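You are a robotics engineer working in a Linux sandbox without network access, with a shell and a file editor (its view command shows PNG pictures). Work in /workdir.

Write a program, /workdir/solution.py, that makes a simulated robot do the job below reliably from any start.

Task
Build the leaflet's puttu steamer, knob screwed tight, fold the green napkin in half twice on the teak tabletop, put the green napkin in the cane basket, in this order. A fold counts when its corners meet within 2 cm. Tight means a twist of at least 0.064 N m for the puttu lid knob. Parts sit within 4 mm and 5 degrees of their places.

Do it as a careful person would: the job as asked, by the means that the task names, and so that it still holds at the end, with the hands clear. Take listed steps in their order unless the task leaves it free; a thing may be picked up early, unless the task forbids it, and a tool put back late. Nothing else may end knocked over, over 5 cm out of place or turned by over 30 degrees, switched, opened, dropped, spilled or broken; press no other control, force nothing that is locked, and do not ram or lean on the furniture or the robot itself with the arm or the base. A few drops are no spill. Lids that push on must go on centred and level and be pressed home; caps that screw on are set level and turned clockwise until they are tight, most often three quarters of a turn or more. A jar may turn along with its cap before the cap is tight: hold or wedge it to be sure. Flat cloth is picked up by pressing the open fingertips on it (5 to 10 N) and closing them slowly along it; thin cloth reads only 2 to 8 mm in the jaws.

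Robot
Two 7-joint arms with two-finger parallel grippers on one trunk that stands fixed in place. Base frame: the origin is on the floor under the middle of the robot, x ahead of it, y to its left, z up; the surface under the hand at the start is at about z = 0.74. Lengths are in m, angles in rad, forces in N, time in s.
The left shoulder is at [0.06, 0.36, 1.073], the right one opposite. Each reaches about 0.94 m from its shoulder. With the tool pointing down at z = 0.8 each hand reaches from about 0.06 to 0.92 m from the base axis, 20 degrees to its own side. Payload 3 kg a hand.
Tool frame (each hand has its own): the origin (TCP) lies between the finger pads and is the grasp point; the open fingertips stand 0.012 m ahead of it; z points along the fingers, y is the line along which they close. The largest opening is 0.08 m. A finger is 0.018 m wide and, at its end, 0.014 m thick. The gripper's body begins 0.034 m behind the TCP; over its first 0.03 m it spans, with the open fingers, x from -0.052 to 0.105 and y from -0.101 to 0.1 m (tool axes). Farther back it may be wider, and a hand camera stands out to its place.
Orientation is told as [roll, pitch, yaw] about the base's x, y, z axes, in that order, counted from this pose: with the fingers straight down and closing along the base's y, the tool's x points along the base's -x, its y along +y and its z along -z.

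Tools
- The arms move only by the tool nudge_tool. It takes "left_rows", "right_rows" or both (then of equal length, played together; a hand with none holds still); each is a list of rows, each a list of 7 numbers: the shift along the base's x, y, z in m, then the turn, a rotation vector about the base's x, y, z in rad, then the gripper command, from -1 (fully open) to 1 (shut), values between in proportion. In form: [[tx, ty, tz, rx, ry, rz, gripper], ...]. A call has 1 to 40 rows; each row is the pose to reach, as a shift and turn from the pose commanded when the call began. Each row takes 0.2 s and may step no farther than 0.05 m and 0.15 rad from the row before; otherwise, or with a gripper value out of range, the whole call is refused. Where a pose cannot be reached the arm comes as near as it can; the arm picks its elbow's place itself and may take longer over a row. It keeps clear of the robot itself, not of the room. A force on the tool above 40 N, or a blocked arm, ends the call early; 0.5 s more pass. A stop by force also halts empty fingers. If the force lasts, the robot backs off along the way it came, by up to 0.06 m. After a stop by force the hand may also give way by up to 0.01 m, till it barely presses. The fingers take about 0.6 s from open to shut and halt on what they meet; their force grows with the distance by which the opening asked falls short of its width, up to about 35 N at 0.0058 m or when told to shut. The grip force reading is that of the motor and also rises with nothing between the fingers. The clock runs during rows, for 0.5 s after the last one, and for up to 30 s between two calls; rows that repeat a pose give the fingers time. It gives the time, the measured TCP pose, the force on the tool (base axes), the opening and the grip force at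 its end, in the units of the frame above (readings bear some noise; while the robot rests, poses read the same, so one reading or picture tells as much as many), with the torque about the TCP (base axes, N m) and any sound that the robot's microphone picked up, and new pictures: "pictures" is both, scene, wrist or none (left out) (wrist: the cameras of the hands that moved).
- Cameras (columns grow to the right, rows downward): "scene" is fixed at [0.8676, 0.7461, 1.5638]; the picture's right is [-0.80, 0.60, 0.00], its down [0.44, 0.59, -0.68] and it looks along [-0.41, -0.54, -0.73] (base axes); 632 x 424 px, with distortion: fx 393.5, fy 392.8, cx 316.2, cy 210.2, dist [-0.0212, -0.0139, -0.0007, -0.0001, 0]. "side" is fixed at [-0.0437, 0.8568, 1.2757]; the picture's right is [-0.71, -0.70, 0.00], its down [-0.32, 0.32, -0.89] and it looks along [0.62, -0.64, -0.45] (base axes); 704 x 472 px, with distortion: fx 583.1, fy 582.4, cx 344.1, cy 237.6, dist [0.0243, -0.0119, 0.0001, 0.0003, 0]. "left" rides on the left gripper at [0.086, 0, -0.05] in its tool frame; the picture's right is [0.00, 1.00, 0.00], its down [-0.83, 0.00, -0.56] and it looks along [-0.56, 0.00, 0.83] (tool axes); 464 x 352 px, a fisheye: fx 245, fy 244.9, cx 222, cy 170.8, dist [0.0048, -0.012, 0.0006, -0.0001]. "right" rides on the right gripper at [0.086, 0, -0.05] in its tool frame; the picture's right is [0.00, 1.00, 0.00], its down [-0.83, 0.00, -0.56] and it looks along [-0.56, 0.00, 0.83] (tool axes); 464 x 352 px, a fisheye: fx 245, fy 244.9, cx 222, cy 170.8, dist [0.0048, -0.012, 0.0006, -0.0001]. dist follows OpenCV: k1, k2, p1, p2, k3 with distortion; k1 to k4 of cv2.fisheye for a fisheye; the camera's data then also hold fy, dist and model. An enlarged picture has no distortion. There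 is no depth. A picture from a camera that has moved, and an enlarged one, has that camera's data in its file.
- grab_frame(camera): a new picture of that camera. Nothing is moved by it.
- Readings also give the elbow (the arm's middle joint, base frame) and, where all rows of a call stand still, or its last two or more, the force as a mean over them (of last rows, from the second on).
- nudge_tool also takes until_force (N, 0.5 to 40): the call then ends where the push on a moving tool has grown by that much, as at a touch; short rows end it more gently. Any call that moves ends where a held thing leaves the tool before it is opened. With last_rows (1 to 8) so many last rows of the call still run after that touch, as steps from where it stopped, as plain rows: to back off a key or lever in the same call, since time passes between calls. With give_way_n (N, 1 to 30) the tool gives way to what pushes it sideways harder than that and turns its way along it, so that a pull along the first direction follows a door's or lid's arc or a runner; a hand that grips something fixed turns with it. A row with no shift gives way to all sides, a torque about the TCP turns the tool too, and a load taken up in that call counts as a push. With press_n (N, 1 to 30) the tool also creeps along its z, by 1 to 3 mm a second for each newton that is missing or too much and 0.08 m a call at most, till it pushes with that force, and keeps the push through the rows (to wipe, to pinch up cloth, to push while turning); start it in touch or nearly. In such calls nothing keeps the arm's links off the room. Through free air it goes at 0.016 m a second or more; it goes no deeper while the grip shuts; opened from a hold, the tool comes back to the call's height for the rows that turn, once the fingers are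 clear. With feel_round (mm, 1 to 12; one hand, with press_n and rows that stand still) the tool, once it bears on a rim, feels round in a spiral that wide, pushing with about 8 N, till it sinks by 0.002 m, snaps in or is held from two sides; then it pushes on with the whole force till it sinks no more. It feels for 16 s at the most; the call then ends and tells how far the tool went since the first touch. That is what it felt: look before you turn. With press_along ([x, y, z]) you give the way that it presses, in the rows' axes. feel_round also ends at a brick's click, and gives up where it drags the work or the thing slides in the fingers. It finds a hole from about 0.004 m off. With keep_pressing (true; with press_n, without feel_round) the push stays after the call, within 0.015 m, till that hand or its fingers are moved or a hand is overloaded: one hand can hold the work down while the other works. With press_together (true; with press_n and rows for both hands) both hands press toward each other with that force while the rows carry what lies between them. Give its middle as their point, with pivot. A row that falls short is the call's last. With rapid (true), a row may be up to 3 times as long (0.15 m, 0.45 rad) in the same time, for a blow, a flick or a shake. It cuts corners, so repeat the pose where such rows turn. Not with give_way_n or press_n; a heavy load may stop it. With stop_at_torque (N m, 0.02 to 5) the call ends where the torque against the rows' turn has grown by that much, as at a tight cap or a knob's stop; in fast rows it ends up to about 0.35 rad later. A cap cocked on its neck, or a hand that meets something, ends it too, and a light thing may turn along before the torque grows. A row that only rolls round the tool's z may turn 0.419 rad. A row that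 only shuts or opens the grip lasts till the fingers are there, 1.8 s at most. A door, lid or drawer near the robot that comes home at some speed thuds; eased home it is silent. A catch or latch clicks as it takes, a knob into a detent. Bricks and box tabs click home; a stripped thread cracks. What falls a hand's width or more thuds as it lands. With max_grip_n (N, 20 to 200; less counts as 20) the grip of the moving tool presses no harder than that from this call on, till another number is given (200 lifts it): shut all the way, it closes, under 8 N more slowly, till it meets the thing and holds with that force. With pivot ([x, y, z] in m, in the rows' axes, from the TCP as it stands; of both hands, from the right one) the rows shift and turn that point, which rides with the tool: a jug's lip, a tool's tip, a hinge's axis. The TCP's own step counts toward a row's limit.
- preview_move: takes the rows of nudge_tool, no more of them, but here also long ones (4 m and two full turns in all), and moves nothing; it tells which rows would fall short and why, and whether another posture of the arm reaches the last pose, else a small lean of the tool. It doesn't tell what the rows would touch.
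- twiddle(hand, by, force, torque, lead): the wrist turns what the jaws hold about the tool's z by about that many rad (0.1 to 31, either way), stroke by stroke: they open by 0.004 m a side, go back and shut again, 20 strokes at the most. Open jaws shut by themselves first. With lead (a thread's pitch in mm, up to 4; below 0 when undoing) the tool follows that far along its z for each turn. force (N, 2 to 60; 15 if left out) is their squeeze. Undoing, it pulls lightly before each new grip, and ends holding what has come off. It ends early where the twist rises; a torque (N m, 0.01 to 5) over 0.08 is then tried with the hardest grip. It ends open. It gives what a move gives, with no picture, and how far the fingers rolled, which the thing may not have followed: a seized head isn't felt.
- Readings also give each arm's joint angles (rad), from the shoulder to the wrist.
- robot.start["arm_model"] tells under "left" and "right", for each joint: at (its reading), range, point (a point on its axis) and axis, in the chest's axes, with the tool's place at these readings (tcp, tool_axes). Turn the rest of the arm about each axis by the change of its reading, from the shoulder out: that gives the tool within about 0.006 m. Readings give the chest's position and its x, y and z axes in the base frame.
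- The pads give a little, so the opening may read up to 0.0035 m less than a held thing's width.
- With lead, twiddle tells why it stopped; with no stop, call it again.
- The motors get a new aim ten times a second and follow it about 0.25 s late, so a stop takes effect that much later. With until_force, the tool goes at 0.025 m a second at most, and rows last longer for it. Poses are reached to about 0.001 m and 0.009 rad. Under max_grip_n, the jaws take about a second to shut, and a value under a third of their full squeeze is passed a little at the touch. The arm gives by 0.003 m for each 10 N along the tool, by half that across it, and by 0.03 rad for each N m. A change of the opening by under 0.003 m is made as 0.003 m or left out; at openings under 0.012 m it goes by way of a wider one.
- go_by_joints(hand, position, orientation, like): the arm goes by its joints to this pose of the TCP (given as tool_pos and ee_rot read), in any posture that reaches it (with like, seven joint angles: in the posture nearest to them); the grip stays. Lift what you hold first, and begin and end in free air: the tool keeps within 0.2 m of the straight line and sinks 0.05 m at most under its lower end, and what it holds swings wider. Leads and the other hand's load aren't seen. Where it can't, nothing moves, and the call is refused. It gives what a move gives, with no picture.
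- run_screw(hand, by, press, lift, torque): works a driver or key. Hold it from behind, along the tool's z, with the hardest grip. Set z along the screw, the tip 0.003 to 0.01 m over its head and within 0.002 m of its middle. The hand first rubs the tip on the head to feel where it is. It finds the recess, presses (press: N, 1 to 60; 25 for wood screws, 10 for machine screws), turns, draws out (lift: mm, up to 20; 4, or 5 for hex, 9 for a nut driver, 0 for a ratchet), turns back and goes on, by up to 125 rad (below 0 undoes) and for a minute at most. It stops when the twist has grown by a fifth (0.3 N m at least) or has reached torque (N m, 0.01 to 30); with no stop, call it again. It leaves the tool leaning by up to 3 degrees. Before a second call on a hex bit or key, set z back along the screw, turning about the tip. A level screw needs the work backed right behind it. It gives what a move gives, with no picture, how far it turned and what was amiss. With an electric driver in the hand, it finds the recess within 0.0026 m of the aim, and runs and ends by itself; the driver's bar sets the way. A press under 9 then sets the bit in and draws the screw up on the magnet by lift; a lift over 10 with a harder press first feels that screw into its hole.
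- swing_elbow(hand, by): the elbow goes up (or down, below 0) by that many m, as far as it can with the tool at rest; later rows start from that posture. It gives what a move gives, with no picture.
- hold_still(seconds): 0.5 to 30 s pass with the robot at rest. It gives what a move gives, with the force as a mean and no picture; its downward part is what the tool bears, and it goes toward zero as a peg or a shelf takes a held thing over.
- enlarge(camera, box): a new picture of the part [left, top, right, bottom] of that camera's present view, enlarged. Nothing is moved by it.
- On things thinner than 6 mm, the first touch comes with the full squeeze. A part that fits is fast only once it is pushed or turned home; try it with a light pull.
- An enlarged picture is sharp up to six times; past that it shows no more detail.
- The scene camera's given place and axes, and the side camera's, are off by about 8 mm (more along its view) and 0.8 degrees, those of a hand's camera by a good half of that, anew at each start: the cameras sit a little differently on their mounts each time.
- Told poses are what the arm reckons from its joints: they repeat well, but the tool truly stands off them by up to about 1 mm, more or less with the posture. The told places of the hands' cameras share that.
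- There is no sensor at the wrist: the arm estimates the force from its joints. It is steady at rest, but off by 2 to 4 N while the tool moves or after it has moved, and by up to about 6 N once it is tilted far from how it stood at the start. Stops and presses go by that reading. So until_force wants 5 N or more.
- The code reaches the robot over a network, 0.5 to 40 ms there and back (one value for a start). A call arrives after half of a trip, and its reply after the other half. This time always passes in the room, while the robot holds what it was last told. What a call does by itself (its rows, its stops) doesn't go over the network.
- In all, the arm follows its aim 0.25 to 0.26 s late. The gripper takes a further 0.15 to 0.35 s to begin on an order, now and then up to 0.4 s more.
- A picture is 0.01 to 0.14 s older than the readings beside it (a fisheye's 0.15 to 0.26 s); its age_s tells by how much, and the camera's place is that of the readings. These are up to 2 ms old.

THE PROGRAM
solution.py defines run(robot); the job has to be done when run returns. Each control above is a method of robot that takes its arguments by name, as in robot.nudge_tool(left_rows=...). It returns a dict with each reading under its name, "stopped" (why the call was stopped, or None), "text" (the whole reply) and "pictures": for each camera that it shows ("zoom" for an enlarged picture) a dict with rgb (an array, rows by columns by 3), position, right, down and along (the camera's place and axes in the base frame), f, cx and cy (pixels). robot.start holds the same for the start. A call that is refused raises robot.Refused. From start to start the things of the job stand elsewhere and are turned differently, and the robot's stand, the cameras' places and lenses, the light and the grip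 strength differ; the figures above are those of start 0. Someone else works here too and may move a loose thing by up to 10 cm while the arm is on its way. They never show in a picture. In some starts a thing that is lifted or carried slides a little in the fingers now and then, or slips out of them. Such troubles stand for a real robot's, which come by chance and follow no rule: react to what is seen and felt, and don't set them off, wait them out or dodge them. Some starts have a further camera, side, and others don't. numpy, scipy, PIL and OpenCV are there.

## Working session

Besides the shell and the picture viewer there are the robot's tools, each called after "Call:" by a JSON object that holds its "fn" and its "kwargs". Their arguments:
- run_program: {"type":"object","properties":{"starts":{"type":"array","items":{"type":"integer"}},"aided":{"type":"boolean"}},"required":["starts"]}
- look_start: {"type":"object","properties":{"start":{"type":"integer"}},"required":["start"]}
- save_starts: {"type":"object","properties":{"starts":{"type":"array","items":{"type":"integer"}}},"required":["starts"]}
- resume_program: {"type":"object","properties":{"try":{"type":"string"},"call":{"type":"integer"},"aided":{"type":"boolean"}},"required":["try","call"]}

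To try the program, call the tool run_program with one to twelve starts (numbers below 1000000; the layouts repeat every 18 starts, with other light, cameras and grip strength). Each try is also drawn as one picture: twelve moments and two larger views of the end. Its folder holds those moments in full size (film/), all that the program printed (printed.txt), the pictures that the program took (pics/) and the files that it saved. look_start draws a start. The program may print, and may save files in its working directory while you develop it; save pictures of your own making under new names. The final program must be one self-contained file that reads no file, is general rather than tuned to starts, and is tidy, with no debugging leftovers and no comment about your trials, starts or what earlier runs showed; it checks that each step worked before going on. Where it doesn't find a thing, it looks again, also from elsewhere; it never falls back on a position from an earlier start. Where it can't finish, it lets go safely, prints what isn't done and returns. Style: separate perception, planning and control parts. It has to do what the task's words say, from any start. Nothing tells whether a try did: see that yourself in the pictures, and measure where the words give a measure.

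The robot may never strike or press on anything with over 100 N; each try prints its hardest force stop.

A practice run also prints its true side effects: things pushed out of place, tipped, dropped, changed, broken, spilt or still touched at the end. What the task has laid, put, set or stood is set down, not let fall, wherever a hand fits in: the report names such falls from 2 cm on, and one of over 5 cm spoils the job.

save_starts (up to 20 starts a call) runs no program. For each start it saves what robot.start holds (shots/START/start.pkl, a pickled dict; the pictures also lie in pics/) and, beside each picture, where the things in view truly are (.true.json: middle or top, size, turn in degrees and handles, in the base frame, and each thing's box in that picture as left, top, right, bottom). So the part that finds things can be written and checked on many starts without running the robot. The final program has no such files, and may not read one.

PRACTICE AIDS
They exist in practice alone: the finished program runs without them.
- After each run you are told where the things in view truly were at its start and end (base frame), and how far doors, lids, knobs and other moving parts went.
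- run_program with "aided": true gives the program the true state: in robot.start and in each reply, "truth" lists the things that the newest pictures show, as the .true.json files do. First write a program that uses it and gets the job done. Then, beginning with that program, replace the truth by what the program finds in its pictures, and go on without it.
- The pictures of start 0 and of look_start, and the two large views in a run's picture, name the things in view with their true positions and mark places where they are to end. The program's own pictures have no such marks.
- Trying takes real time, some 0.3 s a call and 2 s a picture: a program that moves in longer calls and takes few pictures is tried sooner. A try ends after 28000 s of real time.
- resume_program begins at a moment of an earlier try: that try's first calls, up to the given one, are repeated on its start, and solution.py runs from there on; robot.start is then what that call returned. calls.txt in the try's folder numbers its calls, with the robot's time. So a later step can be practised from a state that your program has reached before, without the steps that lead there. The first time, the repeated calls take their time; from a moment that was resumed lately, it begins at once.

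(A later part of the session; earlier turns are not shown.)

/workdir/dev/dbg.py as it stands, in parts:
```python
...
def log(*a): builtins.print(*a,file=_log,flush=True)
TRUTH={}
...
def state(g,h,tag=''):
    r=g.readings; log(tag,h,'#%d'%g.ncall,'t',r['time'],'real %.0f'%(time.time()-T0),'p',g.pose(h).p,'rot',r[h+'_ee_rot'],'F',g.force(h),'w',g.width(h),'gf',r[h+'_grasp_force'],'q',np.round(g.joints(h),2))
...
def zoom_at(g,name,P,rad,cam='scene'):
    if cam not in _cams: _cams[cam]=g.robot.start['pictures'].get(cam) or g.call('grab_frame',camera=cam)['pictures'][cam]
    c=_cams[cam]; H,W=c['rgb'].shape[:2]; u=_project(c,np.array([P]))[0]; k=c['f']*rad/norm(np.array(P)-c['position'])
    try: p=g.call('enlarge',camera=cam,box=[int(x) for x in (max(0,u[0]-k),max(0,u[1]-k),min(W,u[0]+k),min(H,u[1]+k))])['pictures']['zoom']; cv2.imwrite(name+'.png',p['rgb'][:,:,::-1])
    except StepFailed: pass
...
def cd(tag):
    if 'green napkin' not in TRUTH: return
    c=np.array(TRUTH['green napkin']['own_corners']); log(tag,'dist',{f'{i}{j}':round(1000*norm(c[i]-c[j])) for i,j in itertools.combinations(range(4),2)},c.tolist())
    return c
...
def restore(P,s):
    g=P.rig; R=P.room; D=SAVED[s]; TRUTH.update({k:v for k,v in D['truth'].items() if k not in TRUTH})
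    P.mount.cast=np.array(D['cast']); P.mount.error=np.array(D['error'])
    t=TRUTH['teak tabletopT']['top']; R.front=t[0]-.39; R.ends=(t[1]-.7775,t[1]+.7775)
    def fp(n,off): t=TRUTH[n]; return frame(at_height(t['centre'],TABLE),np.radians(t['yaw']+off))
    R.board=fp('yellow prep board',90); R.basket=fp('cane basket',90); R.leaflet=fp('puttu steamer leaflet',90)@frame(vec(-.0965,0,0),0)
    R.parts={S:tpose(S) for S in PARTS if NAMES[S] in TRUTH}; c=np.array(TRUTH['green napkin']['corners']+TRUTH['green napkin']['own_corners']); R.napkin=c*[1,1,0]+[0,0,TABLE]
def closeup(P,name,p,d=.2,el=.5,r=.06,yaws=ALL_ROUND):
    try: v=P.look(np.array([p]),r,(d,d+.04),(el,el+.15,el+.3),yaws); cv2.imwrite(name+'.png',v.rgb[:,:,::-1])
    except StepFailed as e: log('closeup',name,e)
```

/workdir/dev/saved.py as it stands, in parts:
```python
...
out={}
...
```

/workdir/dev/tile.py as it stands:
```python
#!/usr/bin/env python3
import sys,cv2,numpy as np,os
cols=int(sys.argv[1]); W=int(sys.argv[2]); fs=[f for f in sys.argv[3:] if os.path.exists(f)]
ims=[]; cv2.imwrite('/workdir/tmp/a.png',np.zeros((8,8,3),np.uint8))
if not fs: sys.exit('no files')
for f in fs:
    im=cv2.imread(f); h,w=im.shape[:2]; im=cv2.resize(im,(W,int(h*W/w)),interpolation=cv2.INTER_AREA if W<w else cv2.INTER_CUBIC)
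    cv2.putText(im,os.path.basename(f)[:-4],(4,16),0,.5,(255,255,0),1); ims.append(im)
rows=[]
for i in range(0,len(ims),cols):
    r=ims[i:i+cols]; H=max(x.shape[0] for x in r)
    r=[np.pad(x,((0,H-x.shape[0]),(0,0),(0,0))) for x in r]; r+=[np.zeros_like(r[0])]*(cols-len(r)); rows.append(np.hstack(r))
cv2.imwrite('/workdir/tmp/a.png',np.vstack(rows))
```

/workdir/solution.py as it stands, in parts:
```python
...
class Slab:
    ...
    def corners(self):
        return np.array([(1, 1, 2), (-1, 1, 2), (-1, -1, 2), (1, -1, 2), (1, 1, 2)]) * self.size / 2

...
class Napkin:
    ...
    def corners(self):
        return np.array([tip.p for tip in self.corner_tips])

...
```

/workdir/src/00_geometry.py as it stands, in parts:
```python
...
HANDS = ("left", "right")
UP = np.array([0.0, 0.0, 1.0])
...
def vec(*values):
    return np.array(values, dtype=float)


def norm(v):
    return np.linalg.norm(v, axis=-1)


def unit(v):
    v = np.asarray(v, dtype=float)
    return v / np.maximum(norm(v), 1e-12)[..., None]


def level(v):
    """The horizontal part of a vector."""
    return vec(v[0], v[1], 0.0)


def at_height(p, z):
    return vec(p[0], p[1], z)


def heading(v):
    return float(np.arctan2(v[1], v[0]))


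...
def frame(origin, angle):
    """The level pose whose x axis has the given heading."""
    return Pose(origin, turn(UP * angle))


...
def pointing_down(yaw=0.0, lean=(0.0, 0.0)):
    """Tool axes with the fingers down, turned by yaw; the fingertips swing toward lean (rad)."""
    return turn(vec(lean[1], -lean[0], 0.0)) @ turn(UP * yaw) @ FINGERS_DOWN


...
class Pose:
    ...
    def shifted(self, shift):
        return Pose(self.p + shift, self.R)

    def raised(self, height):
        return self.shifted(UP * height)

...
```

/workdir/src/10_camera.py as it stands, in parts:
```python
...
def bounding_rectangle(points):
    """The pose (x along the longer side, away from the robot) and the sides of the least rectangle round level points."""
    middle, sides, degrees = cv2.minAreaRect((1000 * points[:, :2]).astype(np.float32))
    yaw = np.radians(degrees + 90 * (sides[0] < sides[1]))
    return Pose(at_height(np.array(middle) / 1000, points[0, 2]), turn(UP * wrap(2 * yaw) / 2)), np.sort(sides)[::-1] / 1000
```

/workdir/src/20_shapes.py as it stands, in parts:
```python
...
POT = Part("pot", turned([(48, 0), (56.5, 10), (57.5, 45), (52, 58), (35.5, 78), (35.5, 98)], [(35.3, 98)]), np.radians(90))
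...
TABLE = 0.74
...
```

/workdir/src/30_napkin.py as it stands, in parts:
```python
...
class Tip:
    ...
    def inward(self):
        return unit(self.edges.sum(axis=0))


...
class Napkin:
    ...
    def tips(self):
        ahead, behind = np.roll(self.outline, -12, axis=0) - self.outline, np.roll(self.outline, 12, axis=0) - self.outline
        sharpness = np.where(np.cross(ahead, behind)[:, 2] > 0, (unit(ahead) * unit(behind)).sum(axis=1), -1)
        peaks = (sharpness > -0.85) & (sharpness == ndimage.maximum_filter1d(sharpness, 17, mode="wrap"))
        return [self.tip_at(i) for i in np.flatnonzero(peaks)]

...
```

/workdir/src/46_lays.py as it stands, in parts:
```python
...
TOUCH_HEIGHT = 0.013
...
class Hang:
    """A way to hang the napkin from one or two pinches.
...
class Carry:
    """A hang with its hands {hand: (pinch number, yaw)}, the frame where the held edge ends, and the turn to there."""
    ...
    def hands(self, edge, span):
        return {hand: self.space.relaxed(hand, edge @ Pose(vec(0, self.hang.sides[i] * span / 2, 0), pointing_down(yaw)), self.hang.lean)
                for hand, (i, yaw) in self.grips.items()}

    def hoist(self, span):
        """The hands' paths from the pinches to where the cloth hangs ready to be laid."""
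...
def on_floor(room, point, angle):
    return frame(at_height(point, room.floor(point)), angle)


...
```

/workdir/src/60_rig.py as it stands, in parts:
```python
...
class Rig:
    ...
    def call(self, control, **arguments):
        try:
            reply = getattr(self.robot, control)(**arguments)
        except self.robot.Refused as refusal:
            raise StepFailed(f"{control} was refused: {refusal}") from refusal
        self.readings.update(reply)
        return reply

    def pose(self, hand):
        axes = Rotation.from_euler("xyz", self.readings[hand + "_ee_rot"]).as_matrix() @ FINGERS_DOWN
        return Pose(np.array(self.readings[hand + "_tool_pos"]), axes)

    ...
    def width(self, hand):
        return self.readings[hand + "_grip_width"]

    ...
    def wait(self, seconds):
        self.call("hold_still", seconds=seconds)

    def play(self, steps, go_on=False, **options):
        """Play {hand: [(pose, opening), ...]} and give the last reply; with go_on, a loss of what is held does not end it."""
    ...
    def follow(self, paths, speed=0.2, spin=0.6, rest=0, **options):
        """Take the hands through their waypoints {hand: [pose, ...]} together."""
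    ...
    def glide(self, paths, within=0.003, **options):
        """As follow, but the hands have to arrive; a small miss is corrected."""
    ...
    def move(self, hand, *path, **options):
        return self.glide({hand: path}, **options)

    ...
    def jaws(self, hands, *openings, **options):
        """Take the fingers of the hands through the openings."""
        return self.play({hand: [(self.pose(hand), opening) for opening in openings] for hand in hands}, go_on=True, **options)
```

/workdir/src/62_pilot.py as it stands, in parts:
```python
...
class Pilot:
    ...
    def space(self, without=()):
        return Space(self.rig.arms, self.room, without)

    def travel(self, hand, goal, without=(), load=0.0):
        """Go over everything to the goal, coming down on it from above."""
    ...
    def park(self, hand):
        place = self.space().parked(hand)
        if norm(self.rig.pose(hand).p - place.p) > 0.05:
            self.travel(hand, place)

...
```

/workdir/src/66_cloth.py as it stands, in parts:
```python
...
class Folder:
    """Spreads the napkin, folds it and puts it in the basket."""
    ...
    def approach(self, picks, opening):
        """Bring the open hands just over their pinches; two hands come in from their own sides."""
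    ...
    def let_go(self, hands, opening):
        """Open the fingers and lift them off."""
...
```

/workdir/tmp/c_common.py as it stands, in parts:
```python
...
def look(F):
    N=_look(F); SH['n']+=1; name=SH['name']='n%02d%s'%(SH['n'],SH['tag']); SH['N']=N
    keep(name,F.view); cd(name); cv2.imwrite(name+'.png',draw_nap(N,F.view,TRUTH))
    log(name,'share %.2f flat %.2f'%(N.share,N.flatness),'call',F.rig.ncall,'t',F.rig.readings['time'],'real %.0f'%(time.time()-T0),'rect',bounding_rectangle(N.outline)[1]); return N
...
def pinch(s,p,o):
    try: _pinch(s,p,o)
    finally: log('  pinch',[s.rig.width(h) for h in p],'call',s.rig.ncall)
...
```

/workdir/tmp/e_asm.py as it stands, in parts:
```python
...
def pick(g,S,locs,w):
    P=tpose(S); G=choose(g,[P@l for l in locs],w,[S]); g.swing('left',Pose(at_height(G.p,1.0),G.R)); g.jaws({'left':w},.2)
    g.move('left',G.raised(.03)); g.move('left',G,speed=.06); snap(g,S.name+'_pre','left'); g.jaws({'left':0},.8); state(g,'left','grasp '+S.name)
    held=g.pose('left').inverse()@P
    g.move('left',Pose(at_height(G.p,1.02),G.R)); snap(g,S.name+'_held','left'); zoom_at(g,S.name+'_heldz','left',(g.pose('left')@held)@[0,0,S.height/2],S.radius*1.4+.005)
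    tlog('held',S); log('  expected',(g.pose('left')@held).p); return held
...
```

View /workdir/tmp/a.png

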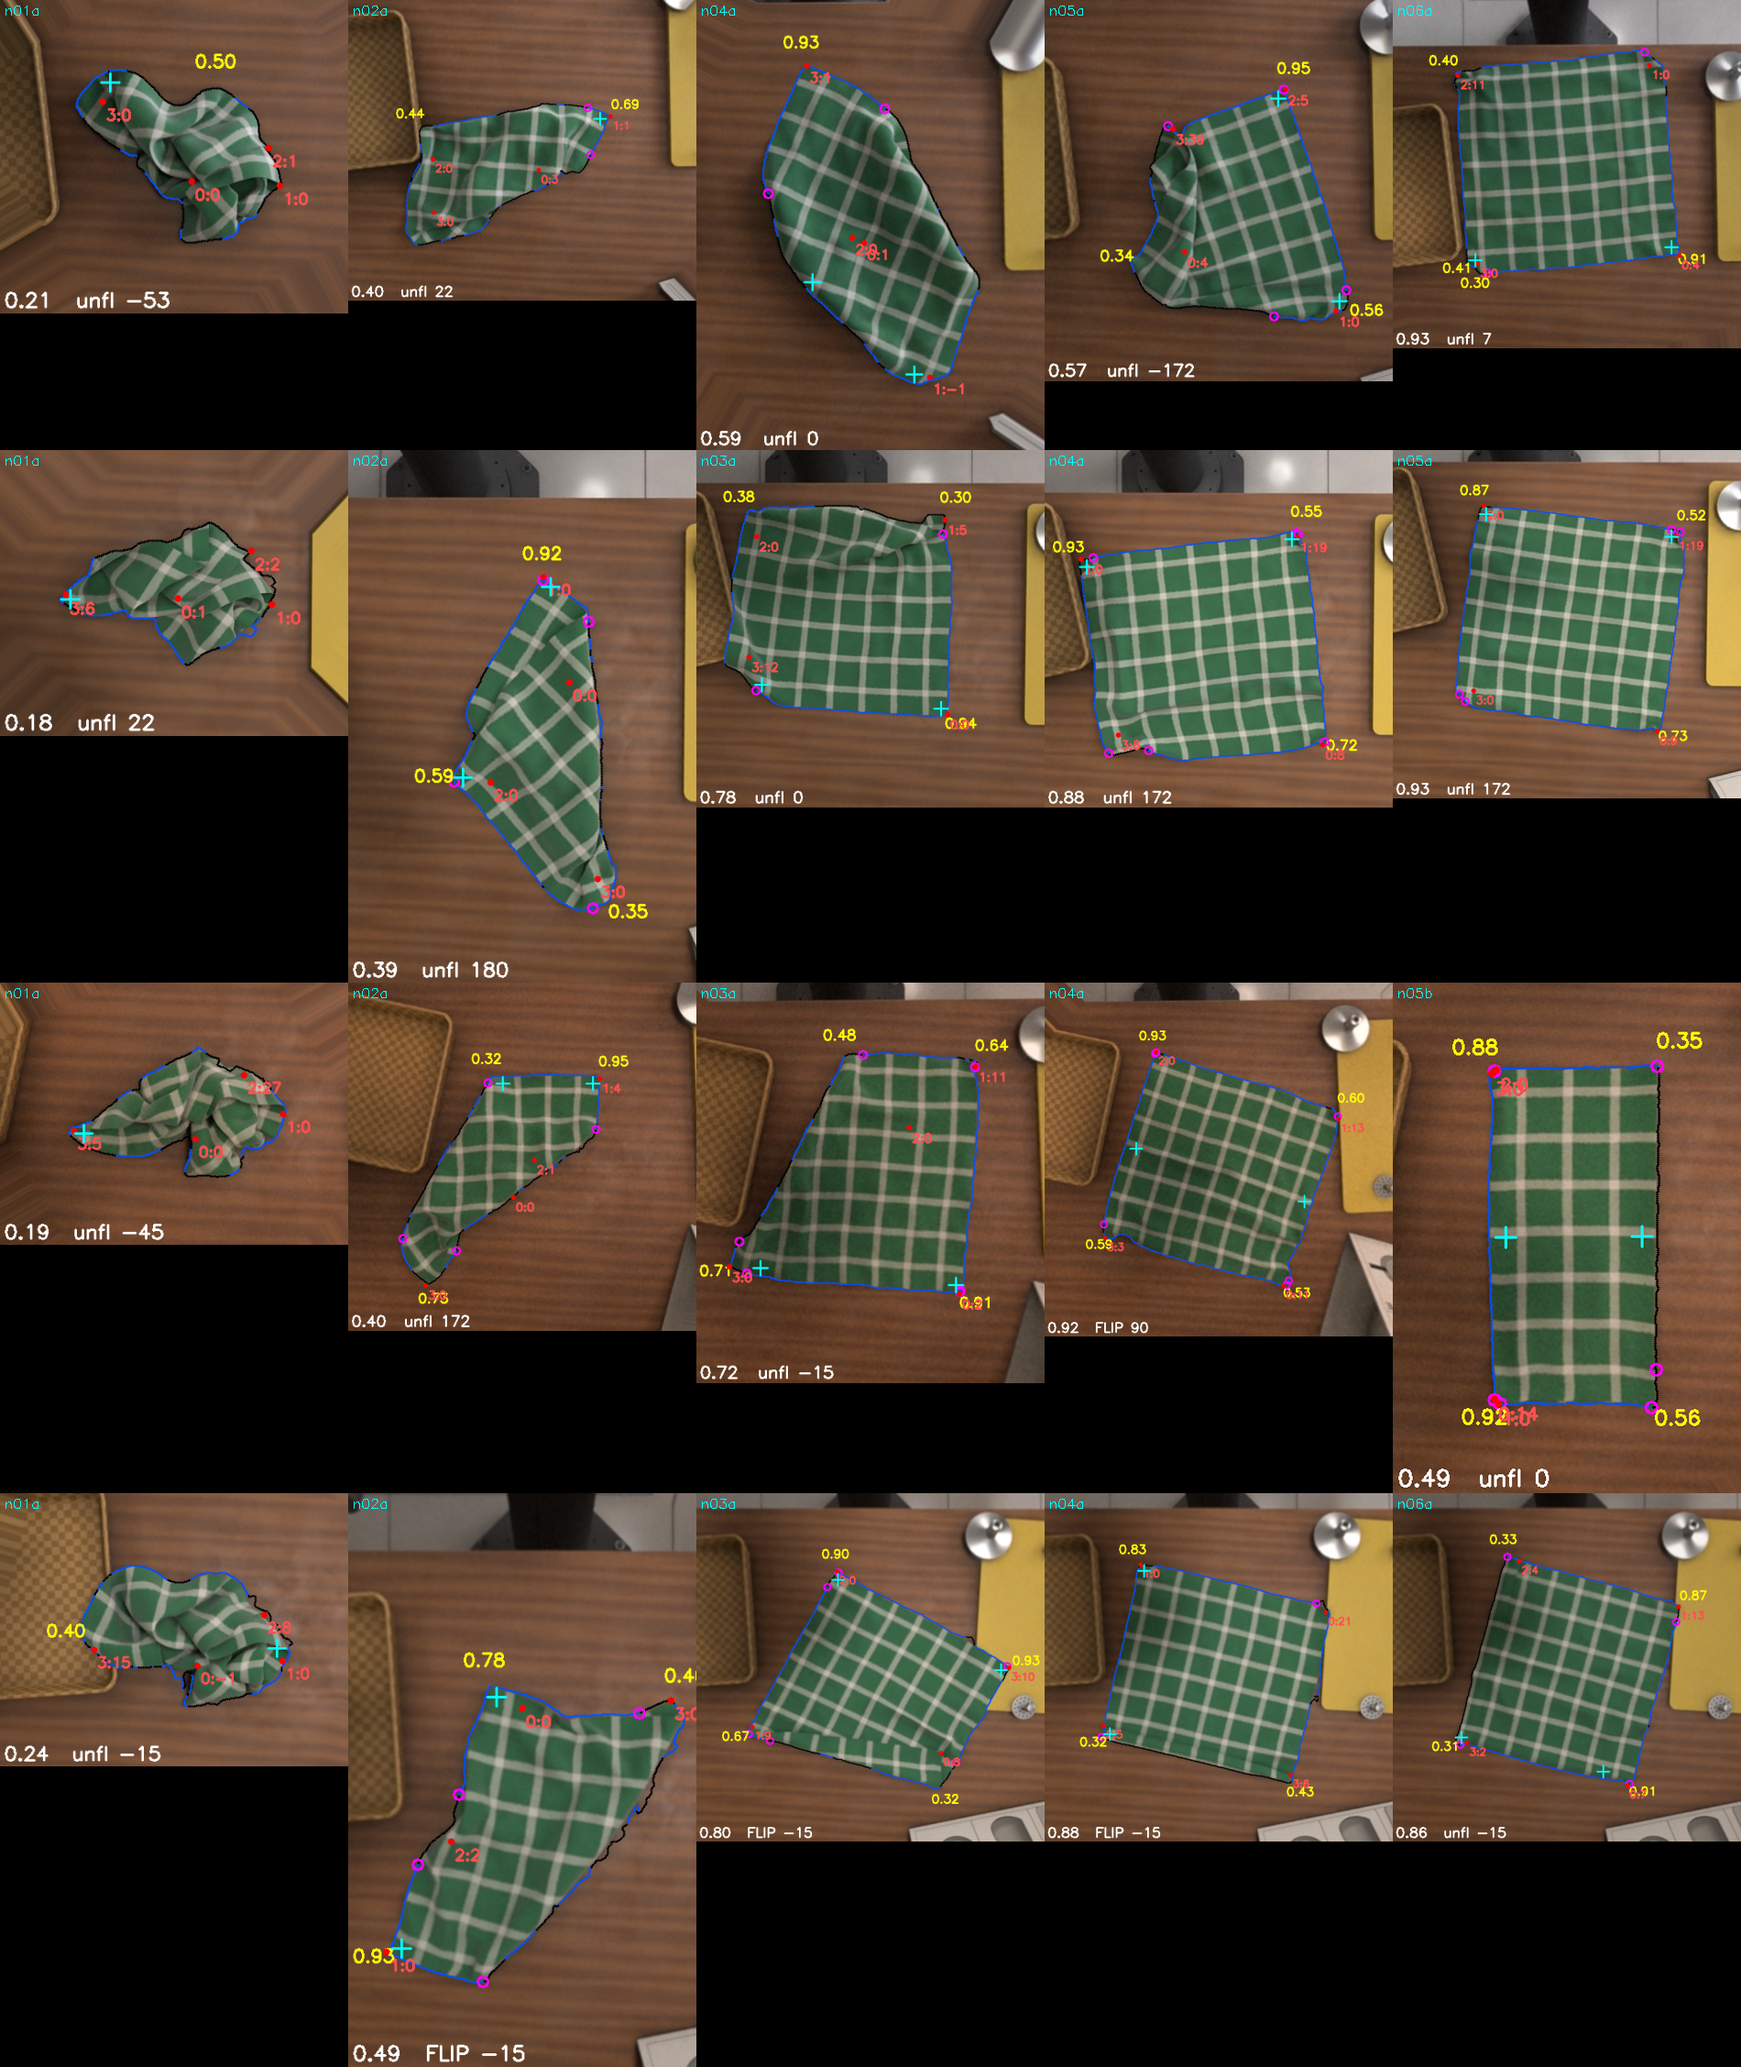

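```bash
cd /workdir
grep "^n06a\|^n07a" runs/034_start3/log.txt | cut -c1-400; cat dev/saved.py dev/exp.sh; python3 dev/saved.py a=runs/034_start3/n06a.vw > tmp/saved.py; cat tmp/e2.py; sed -n 1,3p runs/034_start3/calls.txt | cut -c1-200
```

```text
n06a dist {'01': 323, '02': 478, '03': 338, '12': 322, '13': 440, '23': 318} [[0.641, 0.21, 0.745], [0.322, 0.16, 0.741], [0.339, -0.161, 0.752], [0.655, -0.128, 0.741]]
n06a share 0.93 flat 0.00 call 106 t 277.8 real 993 rect [0.3554 0.3548]
n07a dist {'01': 324, '02': 489, '03': 330, '12': 325, '13': 426, '23': 318} [[0.759, 0.257, 0.745], [0.45, 0.158, 0.741], [0.506, -0.162, 0.75], [0.81, -0.069, 0.747]]
n07a share 0.94 flat 0.09 call 124 t 319.2 real 1145 rect [0.3567 0.3518]
# usage: saved.py key=file.vw ... -> prints SAVED={...}
import sys,pickle
out={}
for a in sys.argv[1:]:
    k,f=a.split('='); d=pickle.load(open(f,'rb'))
    out[int(k)]={'cast':d['cast'].tolist(),'error':d['error'].tolist(),'truth':d['truth']}
print('SAVED=',repr(out))
#!/bin/bash
# solution.py = all sources + debug helpers + experiment from stdin
cd /workdir; cat src/*.py dev/dbg.py - > solution.py; python3 -m py_compile solution.py
def hem_frame():
    c=np.array(TRUTH['green napkin']['own_corners']); a=(c[0]+c[1])/2; b=(c[2]+c[3])/2; m=at_height((a+b)/2,TABLE)
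    inward=unit(np.cross(UP,level(a-b))); inward*=np.sign(inward@(np.array(TRUTH['green napkin']['centre'])-m))
    return m,unit(level(a-b)),inward
def wrist(g,h,name):
    g.wait(.5); p=g.call('enlarge',camera=h,box=[140,160,304,324])['pictures']['zoom']; cv2.imwrite(name+'.png',cv2.putText(p['rgb'][:,:,::-1].copy(),'%.1f'%(1000*g.width(h)),(10,450),0,1.5,(0,255,255),3))
@guarded
def run(P):
    g=P.rig; F=Folder(P); g.call('grab_frame',camera='left'); restore(P,9); m,along,inward=hem_frame(); h='right'; first=True
    for k,(pos,opening,force,inset,secs) in enumerate(TRIALS):
        pick=Pose(m+pos*along+inset*inward+UP*TOUCH_HEIGHT,pointing_down(heading(inward)))
        if first: F.approach({h:pick}); first=False
        g.opening[h]=opening; g.move(h,pick.raised(.03)); g.move(h,pick.raised(.005),speed=.1)
        g.jaws({h:opening},.6,press_n=force); z=g.pose(h).p[2]; g.jaws({h:0.},secs,press_n=force); w=g.width(h); z2=g.pose(h).p[2]
        g.follow({h:[pick.raised(.025)]},speed=.08); wrist(g,h,'t%d'%k); log(k,pos,opening,force,inset,secs,'z',z,z2,'w',w,g.width(h))
        g.follow({h:[pick.raised(.0)]},speed=.08); g.jaws({h:opening},.8); g.follow({h:[pick.raised(.04)]})
1 2.3 s go_by_joints
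2 6.8 s go_by_joints
3 7.8 s hold_stillTraceback (most recent call last):
  File "/workdir/dev/saved.py", line 6, in <module>
    out[int(k)]={'cast':d['cast'].tolist(),'error':d['error'].tolist(),'truth':d['truth']}
        ~~~^^^
ValueError: invalid literal for int() with base 10: 'a'
```

```bash
cd /workdir; python3 dev/saved.py 3=runs/034_start3/n06a.vw > tmp/saved.py; cat > tmp/e3.py <<'E'
def own(P,cam='scene'):
    P.rig.call('grab_frame',camera=cam); return cd(' own')
def zc(P,name,i,rad=.05):
    c=own(P); zoom_at(P.rig,name,c[i],rad)
def hem_hang(R,c,i,j,d):
    a,b=c[i],c[j]; mid=c.mean(axis=0); u=unit(level(a-b)); out=np.cross(u,UP)
    if out@(a-mid)<0: return hem_hang(R,c,j,i,d)
    return a,b,u,out
@guarded
def run(P):
    g=P.rig; F=Folder(P); g.call('grab_frame',camera='left'); restore(P,3); R=P.room; R.parts[POT]=Pose(R.board.p+vec(0,.25,0),np.eye(3)) if 0 else R.parts[POT]
    c=own(P); log(R.front,{p.name:q.p for p,q in R.parts.items()})
    closeup(P,'k1',c[1],.2,.45,.045); closeup(P,'k2',c[2],.2,.45,.045)
    # press on corner 2
    P.park('left'); h='right'; inn=unit(level(c.mean(axis=0)-c[2])); pick=Pose(at_height(c[2]+.006*inn,TABLE+TOUCH_HEIGHT),pointing_down(0))
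    P.travel(h,pick.raised(.06)); g.jaws([h],0,0,0); g.move(h,pick.raised(.004),speed=.05); g.jaws([h],*[0]*15,press_n=10); state(g,h,'press'); g.move(h,pick.raised(.1)); g.wait(1); zc(P,'p2',2); g.jaws([h],.08)
    N=F.look(); a,b=N.tips[0].p,N.tips[0].p
    mid,(l,w)=bounding_rectangle(N.outline); cs=mid@(np.array([(1,1,0),(-1,1,0),(-1,-1,0),(1,-1,0)])*(l/2,w/2,0)); cs=cs[np.argsort(-cs[:,0])[:2]]; a,b=cs[np.argsort(-cs[:,1])]
    u=unit(a-b); out=np.cross(u,UP); d=.05
    H=Hang((on_floor(R,a-d*u-.012*out,heading(out)),on_floor(R,b+d*u-.012*out,heading(out))),norm(a-b)-2*d,.345,.36)
    S=P.space(); C=Carry(S,H,{'left':(0,-np.pi/2),'right':(1,np.pi/2)},frame(vec(R.front+.42,.05,TABLE),0),-heading(out))
    F.approach(C.picks,H.opening); F.pinch(C.picks,H.opening); sp=H.span-.003
    def at(x,z): return {h:[p] for h,p in C.hands(frame(vec(x,.05,TABLE+z),0),sp).items()}
    ho=C.hoist(sp); g.glide({h:p[:-2]+at(.5,.42)[h] for h,p in ho.items()},rest=5,go_on=True); g.wait(2); log('HANG call',g.ncall)
    zc(P,'h1',1); zc(P,'h2',2); zc(P,'h0',0,.08); zc(P,'h3',3,.08); zoom_at(g,'hall',vec(.5,.05,1.),.25)
    def shake(v,n):
        g.play({h:[(g.pose(h).shifted(v*(k%2)),0.) for k in range(1,2*n+1)]+[(g.pose(h),0.)]*5 for h in HANDS},go_on=True,rapid=True); g.wait(2)
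    shake(vec(.12,0,0),4); zc(P,'s1',1); zc(P,'s2',2)
    shake(vec(0,0,.12),3); zc(P,'v1',1); zc(P,'v2',2); log([g.width(h) for h in HANDS])
    g.glide(at(R.front-.04,.40),go_on=True,rest=4); g.glide(at(R.front-.04,.29),go_on=True,rest=3); zc(P,'e1',1)
    g.glide(at(R.front+.12,.26),go_on=True,speed=.1); zc(P,'f1',1)
    g.glide({h:at(R.front+.28,.15)[h]+at(R.front+.42,.035)[h]+at(R.front+.42,.014)[h] for h in HANDS},go_on=True,speed=.12); F.let_go(HANDS,.05)
    N=F.look(); c=own(P,'left'); closeup(P,'m1',c[1],.2,.45,.045)
E
cat tmp/saved.py tmp/c_common.py tmp/e3.py | dev/exp.sh; cat dev/fake.py
```

```text
# kinematic stand-in for dry runs (needs the solution's names in scope)
import pickle
class Fake:
    class Refused(Exception): pass
    def __init__(s,n):
        s.start=pickle.load(open(f'/workdir/shots/{n}/start.pkl','rb')); s.g=Rig.__new__(Rig); s.r=dict(s.start); s.g.readings=s.r
        chest=Pose(np.array(s.r["chest position"]),np.array(s.r["chest axes"]).T); s.arms={h:ArmModel(s.start['arm_model'][h],chest) for h in HANDS}; s.held=lambda h,o:max(o,.002)
    def put(s,h,q):
        s.r[h+'_tool_pos']=q.p.tolist(); s.r[h+'_ee_rot']=Rotation.from_matrix(q.R@FINGERS_DOWN).as_euler('xyz').tolist(); s.r[h+'_joint angles']=s.arms[h].solve([q])[0][0].tolist()
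    def reply(s,dt,stop=None):
        s.r['time']=round(s.r['time']+dt,1); return {k:v for k,v in s.r.items() if k not in('pictures','arm_model','truth')}|{'stopped':stop,'text':'','pictures':s.start['pictures']}
    def nudge_tool(s,**k):
        for h in HANDS:
            if h+'_rows' not in k: continue
            a=np.array(k[h+'_rows']); p=np.r_[np.zeros((1,7)),a]; assert 1<=len(a)<=40 and np.abs(a[:,6]).max()<=1
            if norm(np.diff(p[:,:3],axis=0)).max()>.05: raise s.Refused('step too long')
            Rs=Rotation.from_rotvec(p[:,3:6])
            if (Rs[1:]*Rs[:-1].inv()).magnitude().max()>(.15 if norm(p[:,:5]).max()>.02 else .23): raise s.Refused('turn too long')
            s.put(h,s.g.pose(h).nudged(a[-1,:6])); s.r[h+'_grip_width']=s.held(h,(1-a[-1,6])*.04)
        return s.reply(.2*len(a)+.5,'stopped in row 1 (left hand): the force on the tool changed by as much as was asked' if 'until_force' in k else None)
    def go_by_joints(s,hand,position,orientation,like):
        s.put(hand,Pose(np.array(position),Rotation.from_euler('xyz',orientation).as_matrix()@FINGERS_DOWN)); return s.reply(2.5)
    def hold_still(s,seconds): return s.reply(seconds+.5)
    def grab_frame(s,camera): return s.reply(0)
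    def enlarge(s,camera,box): r=s.reply(0); r['pictures']={'zoom':s.start['pictures'][camera]}; return r
```

Call:
{"fn": "resume_program", "kwargs": {"try": "034_start3", "call": 106, "aided": true}}

```text
start 3: the program ran to its end; ended at 363 s after 71 calls; force stops 2, the hardest at 40 N; side effects: green napkin is still touched; picture: runs/035_start3/film.png
truly, at the start (base frame, m): puttu pot middle [0.482, 0.342, 0.799], turned -89.0 degrees; steam nozzle middle [0.348, 0.291, 0.772], turned -76.0 degrees; sieve disc middle [0.622, 0.361, 0.764], turned 5.0 degrees; puttu cup lid middle [0.543, 0.541, 0.768], turned 137.0 degrees; puttu cup middle [0.367, 0.497, 0.781], turned 173.0 degrees; puttu lid knob middle [0.387, 0.388, 0.759], turned 102.0 degrees; green napkin middle [0.569, 0.015, 0.762], its own corners [[0.592, 0.004, 0.741], [0.597, 0.109, 0.741], [0.552, 0.096, 0.742], [0.497, -0.102, 0.741]], 22% lying open; teak tabletop top [0.685, 0.053, 0.74], turned -90.0 degrees; cane basket top [0.53, -0.283, 0.745], turned -83.0 degrees; yellow prep board middle [0.481, 0.402, 0.745], turned -89.0 degrees; cane basket middle [0.53, -0.283, 0.757], turned -83.0 degrees
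truly, at the end (base frame, m): puttu pot middle [0.393, 0.729, 0.789], turned -91.0 degrees; steam nozzle middle [0.348, 0.291, 0.772], turned -76.0 degrees; sieve disc middle [0.622, 0.361, 0.764], turned 5.0 degrees; puttu cup lid middle [0.543, 0.541, 0.768], turned 137.0 degrees; puttu cup middle [0.367, 0.497, 0.781], turned 173.0 degrees; puttu lid knob middle [0.387, 0.388, 0.759], turned 102.0 degrees; green napkin middle [0.582, 0.049, 0.743], its own corners [[0.726, 0.214, 0.757], [0.412, 0.216, 0.741], [0.417, -0.132, 0.747], [0.735, -0.102, 0.746]], 90% lying open; teak tabletop top [0.685, 0.053, 0.74], turned -90.0 degrees; cane basket top [0.53, -0.283, 0.745], turned -83.0 degrees; cane basket middle [0.53, -0.283, 0.757], turned -83.0 degrees; yellow prep board middle [0.481, 0.402, 0.745], turned -89.0 degrees; puttu steamer leaflet middle [0.887, 0.481, 0.873], turned -74.0 degrees
```

```bash
cd /workdir; cut -c1-330 runs/035_start3/log.txt; cd runs/035_start3; python3 ../../dev/tile.py 5 370 k1.png k2.png p2.png hall.png h0.png h3.png h1.png h2.png s1.png s2.png v1.png v2.png e1.png f1.png m1.png n02a.png
```

```text
 own dist {'01': 323, '02': 478, '03': 338, '12': 322, '13': 440, '23': 318} [[0.641, 0.21, 0.745], [0.322, 0.16, 0.741], [0.339, -0.161, 0.752], [0.655, -0.128, 0.741]]
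0.29500000000000004 {'pot': array([0.393, 0.729, 0.74 ]), 'nozzle': array([0.348, 0.291, 0.75 ]), 'cup': array([0.3913, 0.494 , 0.75  ]), 'sieve': array([0.622, 0.361, 0.75 ]), 'lid': array([0.543, 0.541, 0.748]), 'knob': array([0.387 , 0.388 , 0.7495])}
  #20 t=299.4 nudge_tool stopped in row 8 (right hand): the force on the tool passed its limit at 40 N (the readings are from after the stop); the commanded pose is now the measured one
press right #20 t 299.4 real 820 p [ 0.3426 -0.1553  0.7536] rot [0.0, 0.0, -0.002] F [ 1.  -0.4  5.1] w 0.0 gf 26.6 q [ 0.62  0.33 -0.    2.82 -0.06 -0.01  0.67]
 own dist {'01': 323, '02': 488, '03': 338, '12': 323, '13': 440, '23': 330} [[0.641, 0.21, 0.745], [0.322, 0.16, 0.741], [0.327, -0.163, 0.747], [0.655, -0.128, 0.741]]
n01a dist {'01': 323, '02': 488, '03': 338, '12': 323, '13': 440, '23': 330} [[0.641, 0.21, 0.745], [0.322, 0.16, 0.741], [0.327, -0.163, 0.747], [0.655, -0.128, 0.741]]
n01a share 0.94 flat 0.00 call 32 t 310.6 real 844 rect [0.3559 0.3532]
  pinch [0.0019, 0.0034] call 38
HANG call 41
 own dist {'01': 315, '02': 478, '03': 337, '12': 327, '13': 441, '23': 320} [[0.504, 0.225, 1.153], [0.506, 0.204, 0.839], [0.505, -0.123, 0.826], [0.513, -0.112, 1.146]]
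 own dist {'01': 315, '02': 478, '03': 337, '12': 327, '13': 441, '23': 320} [[0.504, 0.225, 1.153], [0.506, 0.204, 0.839], [0.505, -0.123, 0.826], [0.513, -0.112, 1.146]]
 own dist {'01': 315, '02': 478, '03': 337, '12': 327, '13': 441, '23': 320} [[0.504, 0.225, 1.153], [0.506, 0.204, 0.839], [0.505, -0.123, 0.826], [0.513, -0.112, 1.146]]
 own dist {'01': 315, '02': 478, '03': 337, '12': 327, '13': 441, '23': 320} [[0.504, 0.225, 1.153], [0.506, 0.204, 0.839], [0.505, -0.123, 0.826], [0.513, -0.112, 1.146]]
 own dist {'01': 315, '02': 481, '03': 333, '12': 331, '13': 437, '23': 321} [[0.504, 0.225, 1.154], [0.506, 0.204, 0.84], [0.502, -0.127, 0.826], [0.516, -0.108, 1.146]]
 own dist {'01': 315, '02': 481, '03': 334, '12': 331, '13': 438, '23': 321} [[0.504, 0.225, 1.154], [0.505, 0.204, 0.84], [0.5, -0.127, 0.826], [0.516, -0.109, 1.146]]
 own dist {'01': 315, '02': 480, '03': 332, '12': 331, '13': 437, '23': 321} [[0.503, 0.224, 1.154], [0.508, 0.204, 0.84], [0.506, -0.127, 0.826], [0.517, -0.108, 1.146]]
 own dist {'01': 315, '02': 480, '03': 332, '12': 331, '13': 437, '23': 321} [[0.503, 0.224, 1.154], [0.508, 0.204, 0.84], [0.506, -0.127, 0.826], [0.517, -0.108, 1.146]]
[0.0019, 0.0022]
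 own dist {'01': 314, '02': 477, '03': 326, '12': 331, '13': 435, '23': 321} [[0.267, 0.222, 1.03], [0.264, 0.21, 0.716], [0.26, -0.12, 0.697], [0.273, -0.104, 1.017]]
 own dist {'01': 315, '02': 477, '03': 336, '12': 333, '13': 444, '23': 319} [[0.419, 0.224, 0.995], [0.285, 0.206, 0.71], [0.273, -0.127, 0.707], [0.426, -0.112, 0.986]]
  #71 t=363.0 nudge_tool stopped in row 1 (left hand): the force on the tool passed its limit at 40 N (the readings are from after the stop); the commanded pose is now the measured one
Traceback (most recent call last):
  File "solution.py", line 1705, in run
    try: f(P)
         ~^^^
  File "solution.py", line 1826, in run
    g.glide({h:at(R.front+.28,.15)[h]+at(R.front+.42,.035)[h]+at(R.front+.42,.014)[h] for h in HANDS},go_on=True,speed=.12); F.let_go(HANDS,.05)
    ~~~~~~~^^^^^^^^^^^^^^^^^^^^^^^^^^^^^^^^^^^^^^^^^^^^^^^^^^^^^^^^^^^^^^^^^^^^^^^^^^^^^^^^^^^^^^^^^^^^^^^^^^^^^^^^^^^^^^^^
  File "solution.py", line 1485, in glide
    raise StepFailed(f"a hand did not get to its place ({reply['stopped'] or 'out of reach'})")
<run_path>.StepFailed: a hand did not get to its place (stopped in row 1 (left hand): the force on the tool passed its limit at 40 N (the readings are from after the stop); the commanded pose is now the measured one)

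end t 363.0 real 1123
```

View /workdir/tmp/a.png

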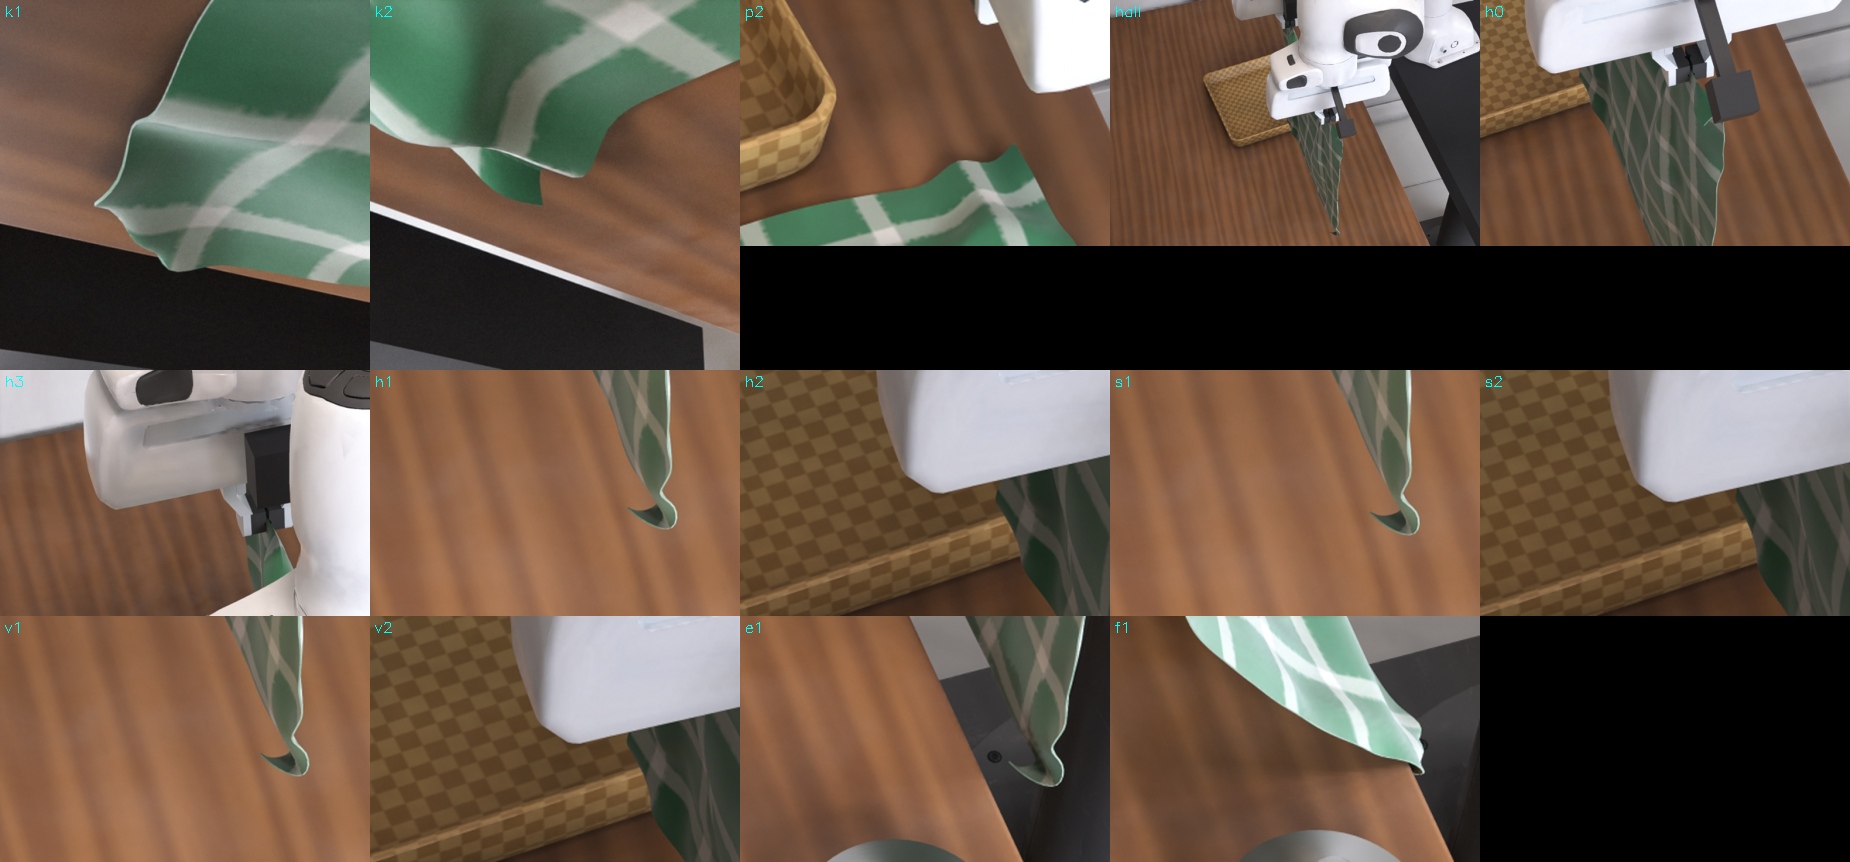

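```bash
cd /workdir
grep -v "^  #" runs/033_start9/log.txt | cut -c1-200; grep -n "^TRIALS" runs/033_start9/solution.py; ls runs/032_start9/*.vw; grep "dist\|share" runs/032_start9/log.txt | cut -c1-250
```

```text
0 0 0.036 7 0.018 1.4 z 0.7539 0.754 w 0.0018 0.0018
1 -0.1 0.036 7 0.018 1.4 z 0.754 0.7546 w 0.0104 0.0022
2 0.1 0.036 7 0.018 1.4 z 0.7539 0.7538 w 0.0016 0.0
3 0 0.05 7 0.018 1.4 z 0.7537 0.7542 w 0.0027 0.0027
4 -0.1 0.05 7 0.018 1.4 z 0.7538 0.7539 w 0.0025 0.0024
5 0.1 0.05 7 0.018 1.4 z 0.7538 0.7554 w 0.0078 0.0027
end t 543.1 real 654
1684:TRIALS=[(0,.036,7,.018,1.4),(-.1,.036,7,.018,1.4),(.1,.036,7,.018,1.4),(0,.05,7,.018,1.4),(-.1,.05,7,.018,1.4),(.1,.05,7,.018,1.4)]
runs/032_start9/a.vw
runs/032_start9/b0.vw
runs/032_start9/b1.vw
runs/032_start9/b2.vw
a dist {'01': 340, '02': 492, '03': 340, '12': 350, '13': 472, '23': 333} [[0.705, 0.313, 0.749], [0.368, 0.269, 0.741], [0.407, -0.079, 0.741], [0.736, -0.026, 0.743]]
a share 0.93 call 7 t 355.1 tips [np.float64(0.86), np.float64(0.93), np.float64(0.91), np.float64(0.84)]
b0 dist {'01': 9, '02': 358, '03': 343, '12': 353, '13': 339, '23': 15} [[0.772, 0.103, 0.753], [0.766, 0.105, 0.746], [0.458, -0.068, 0.748], [0.472, -0.064, 0.75]]
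b0 share 0.49 call 53 t 412.2 tips [np.float64(0.69), np.float64(0.91), np.float64(0.4), np.float64(0.42)]
b1 dist {'01': 110, '02': 119, '03': 11, '12': 40, '13': 115, '23': 125} [[0.454, 0.008, 0.741], [0.429, 0.115, 0.741], [0.391, 0.109, 0.75], [0.461, 0.005, 0.749]]
b1 share 0.27 call 86 t 460.8 tips [np.float64(0.87), np.float64(0.31)]
b2 dist {'01': 141, '02': 157, '03': 11, '12': 27, '13': 133, '23': 149} [[0.477, -0.34, 0.746], [0.456, -0.201, 0.754], [0.432, -0.19, 0.761], [0.473, -0.333, 0.754]]
b2 share 0.26 call 113 t 508.7 tips [np.float64(0.91), np.float64(0.46)]
```

```bash
cd /workdir; python3 dev/saved.py 9=runs/032_start9/b0.vw > tmp/saved.py; cat > tmp/e4.py <<'E'
VAR=[(.05,7,.018,0,7),(.05,20,.018,0,7),(.076,7,.018,0,10),(.06,9,.006,0,8)]
RUN0=36
def own(P,cam='scene'):
    P.rig.call('grab_frame',camera=cam); return np.array(TRUTH['green napkin']['own_corners'])
def wrist(g,h,name):
    p=g.call('enlarge',camera=h,box=[140,160,304,324])['pictures']['zoom']; cv2.imwrite(name+'.png',cv2.putText(p['rgb'][:,:,::-1].copy(),'%.1f'%(1000*g.width(h)),(10,450),0,1.5,(0,255,255),3))
@guarded
def run(P):
    g=P.rig; F=Folder(P); g.call('grab_frame',camera='left'); restore(P,9); h='right'; log(os.getcwd())
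    m_=re.search(r'(\d+)_start',os.getcwd()); k0=int(m_[1])-RUN0 if m_ else 0
    opening,force,inset,tilt,n=VAR[k0]; log('VAR',VAR[k0])
    c=own(P); a=(c[0]+c[1])/2; b=(c[2]+c[3])/2; m=at_height((a+b)/2,TABLE); along=unit(level(a-b)); inward=unit(np.cross(UP,along)); inward*=np.sign(inward@(np.array(TRUTH['green napkin']['centre'])-m))
    for k,pos in enumerate((0,-.105,.105)):
        pick=Pose(m+pos*along+inset*inward+UP*(.0139-.0003*force),pointing_down(heading(inward),-tilt*inward[:2]))
        if k==0: F.approach({h:pick},opening)
        g.opening[h]=opening; g.move(h,pick.raised(.03),pick.raised(.0003*force+.004),speed=.15); c0=own(P)
        g.play({h:[(pick,opening)]*3+[(pick,o) for o in np.linspace(opening,0,n)[1:]]+[(pick,0.)]*3},go_on=True); f=g.force(h); z=g.pose(h).p[2]; c1=own(P)
        g.follow({h:[pick.raised(.03+.0003*force)]},speed=.1,go_on=True); wrist(g,h,'t%d'%k); c2=np.array(TRUTH['green napkin']['own_corners']); c2=own(P)
        log(k,pos,'F',f,'z',z,'w',g.width(h),'moved',np.round(1000*(c1-c0)@along),np.round(1000*(c2-c0)@along))
        g.follow({h:[pick.raised(.0003*force)]},speed=.06,go_on=True); g.jaws([h],.015,.03,.045,opening); g.follow({h:[pick.raised(.04)]})
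E
cat tmp/saved.py tmp/e4.py | dev/exp.sh
```

```text
(no output)
```

Call:
{"fn": "resume_program", "kwargs": {"try": "032_start9", "call": 179, "aided": true}}

```text
start 9: the program ran to its end; ended at 464 s after 35 calls; force stops 0; side effects: none; picture: runs/036_start9/film.png
truly, at the start (base frame, m): puttu pot middle [0.572, 0.367, 0.799], turned 49.0 degrees; steam nozzle middle [0.427, 0.366, 0.772], turned 94.0 degrees; sieve disc middle [0.71, 0.441, 0.764], turned 108.0 degrees; puttu cup lid middle [0.626, 0.566, 0.77], turned -162.0 degrees; puttu cup middle [0.486, 0.523, 0.781], turned -176.0 degrees; puttu lid knob middle [0.378, 0.434, 0.759], turned -135.0 degrees; green napkin middle [0.516, 0.071, 0.76], its own corners [[0.542, 0.069, 0.741], [0.518, 0.167, 0.741], [0.463, 0.123, 0.759], [0.549, -0.071, 0.741]], 21% lying open; teak tabletop top [0.735, 0.103, 0.74], turned -90.0 degrees; cane basket top [0.532, -0.24, 0.745], turned -88.0 degrees; cane basket middle [0.532, -0.24, 0.757], turned -88.0 degrees; yellow prep board middle [0.546, 0.455, 0.745], turned -86.0 degrees
truly, at the end (base frame, m): puttu pot middle [0.443, 0.783, 0.789], turned 47.0 degrees; steam nozzle middle [0.427, 0.366, 0.772], turned 94.0 degrees; sieve disc middle [0.71, 0.441, 0.764], turned 108.0 degrees; puttu cup lid middle [0.626, 0.566, 0.77], turned -162.0 degrees; puttu cup middle [0.486, 0.523, 0.781], turned -176.0 degrees; puttu lid knob middle [0.378, 0.434, 0.759], turned -135.0 degrees; green napkin middle [0.59, 0.075, 0.744], its own corners [[0.758, 0.054, 0.749], [0.757, 0.077, 0.745], [0.49, -0.077, 0.748], [0.502, -0.072, 0.747]], 47% lying open; teak tabletop top [0.735, 0.103, 0.74], turned -90.0 degrees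; cane basket top [0.532, -0.24, 0.745], turned -88.0 degrees; cane basket middle [0.532, -0.24, 0.757], turned -88.0 degrees; yellow prep board middle [0.546, 0.455, 0.745], turned -86.0 degrees
```

```bash
cd /workdir; cut -c1-250 runs/036_start9/log.txt
```

```text
/workdir/runs/036_start9
VAR (0.05, 7, 0.018, 0, 7)
0 0 F [ 0.5 -2.1  7.2] z 0.754 w 0.0018 moved [-19. -12.  13.  17.] [-23. -12.  12.  17.]
1 -0.105 F [ 0.5 -1.2  5.5] z 0.7544 w 0.0022 moved [-8. -7. 23. 25.] [-7. -7. 35. 30.]
2 0.105 F [-1.8 -1.   7.4] z 0.7566 w 0.0027 moved [-28. -16.  -6.  -4.] [-30. -30.  -6.  -1.]
end t 463.7 real 281
```

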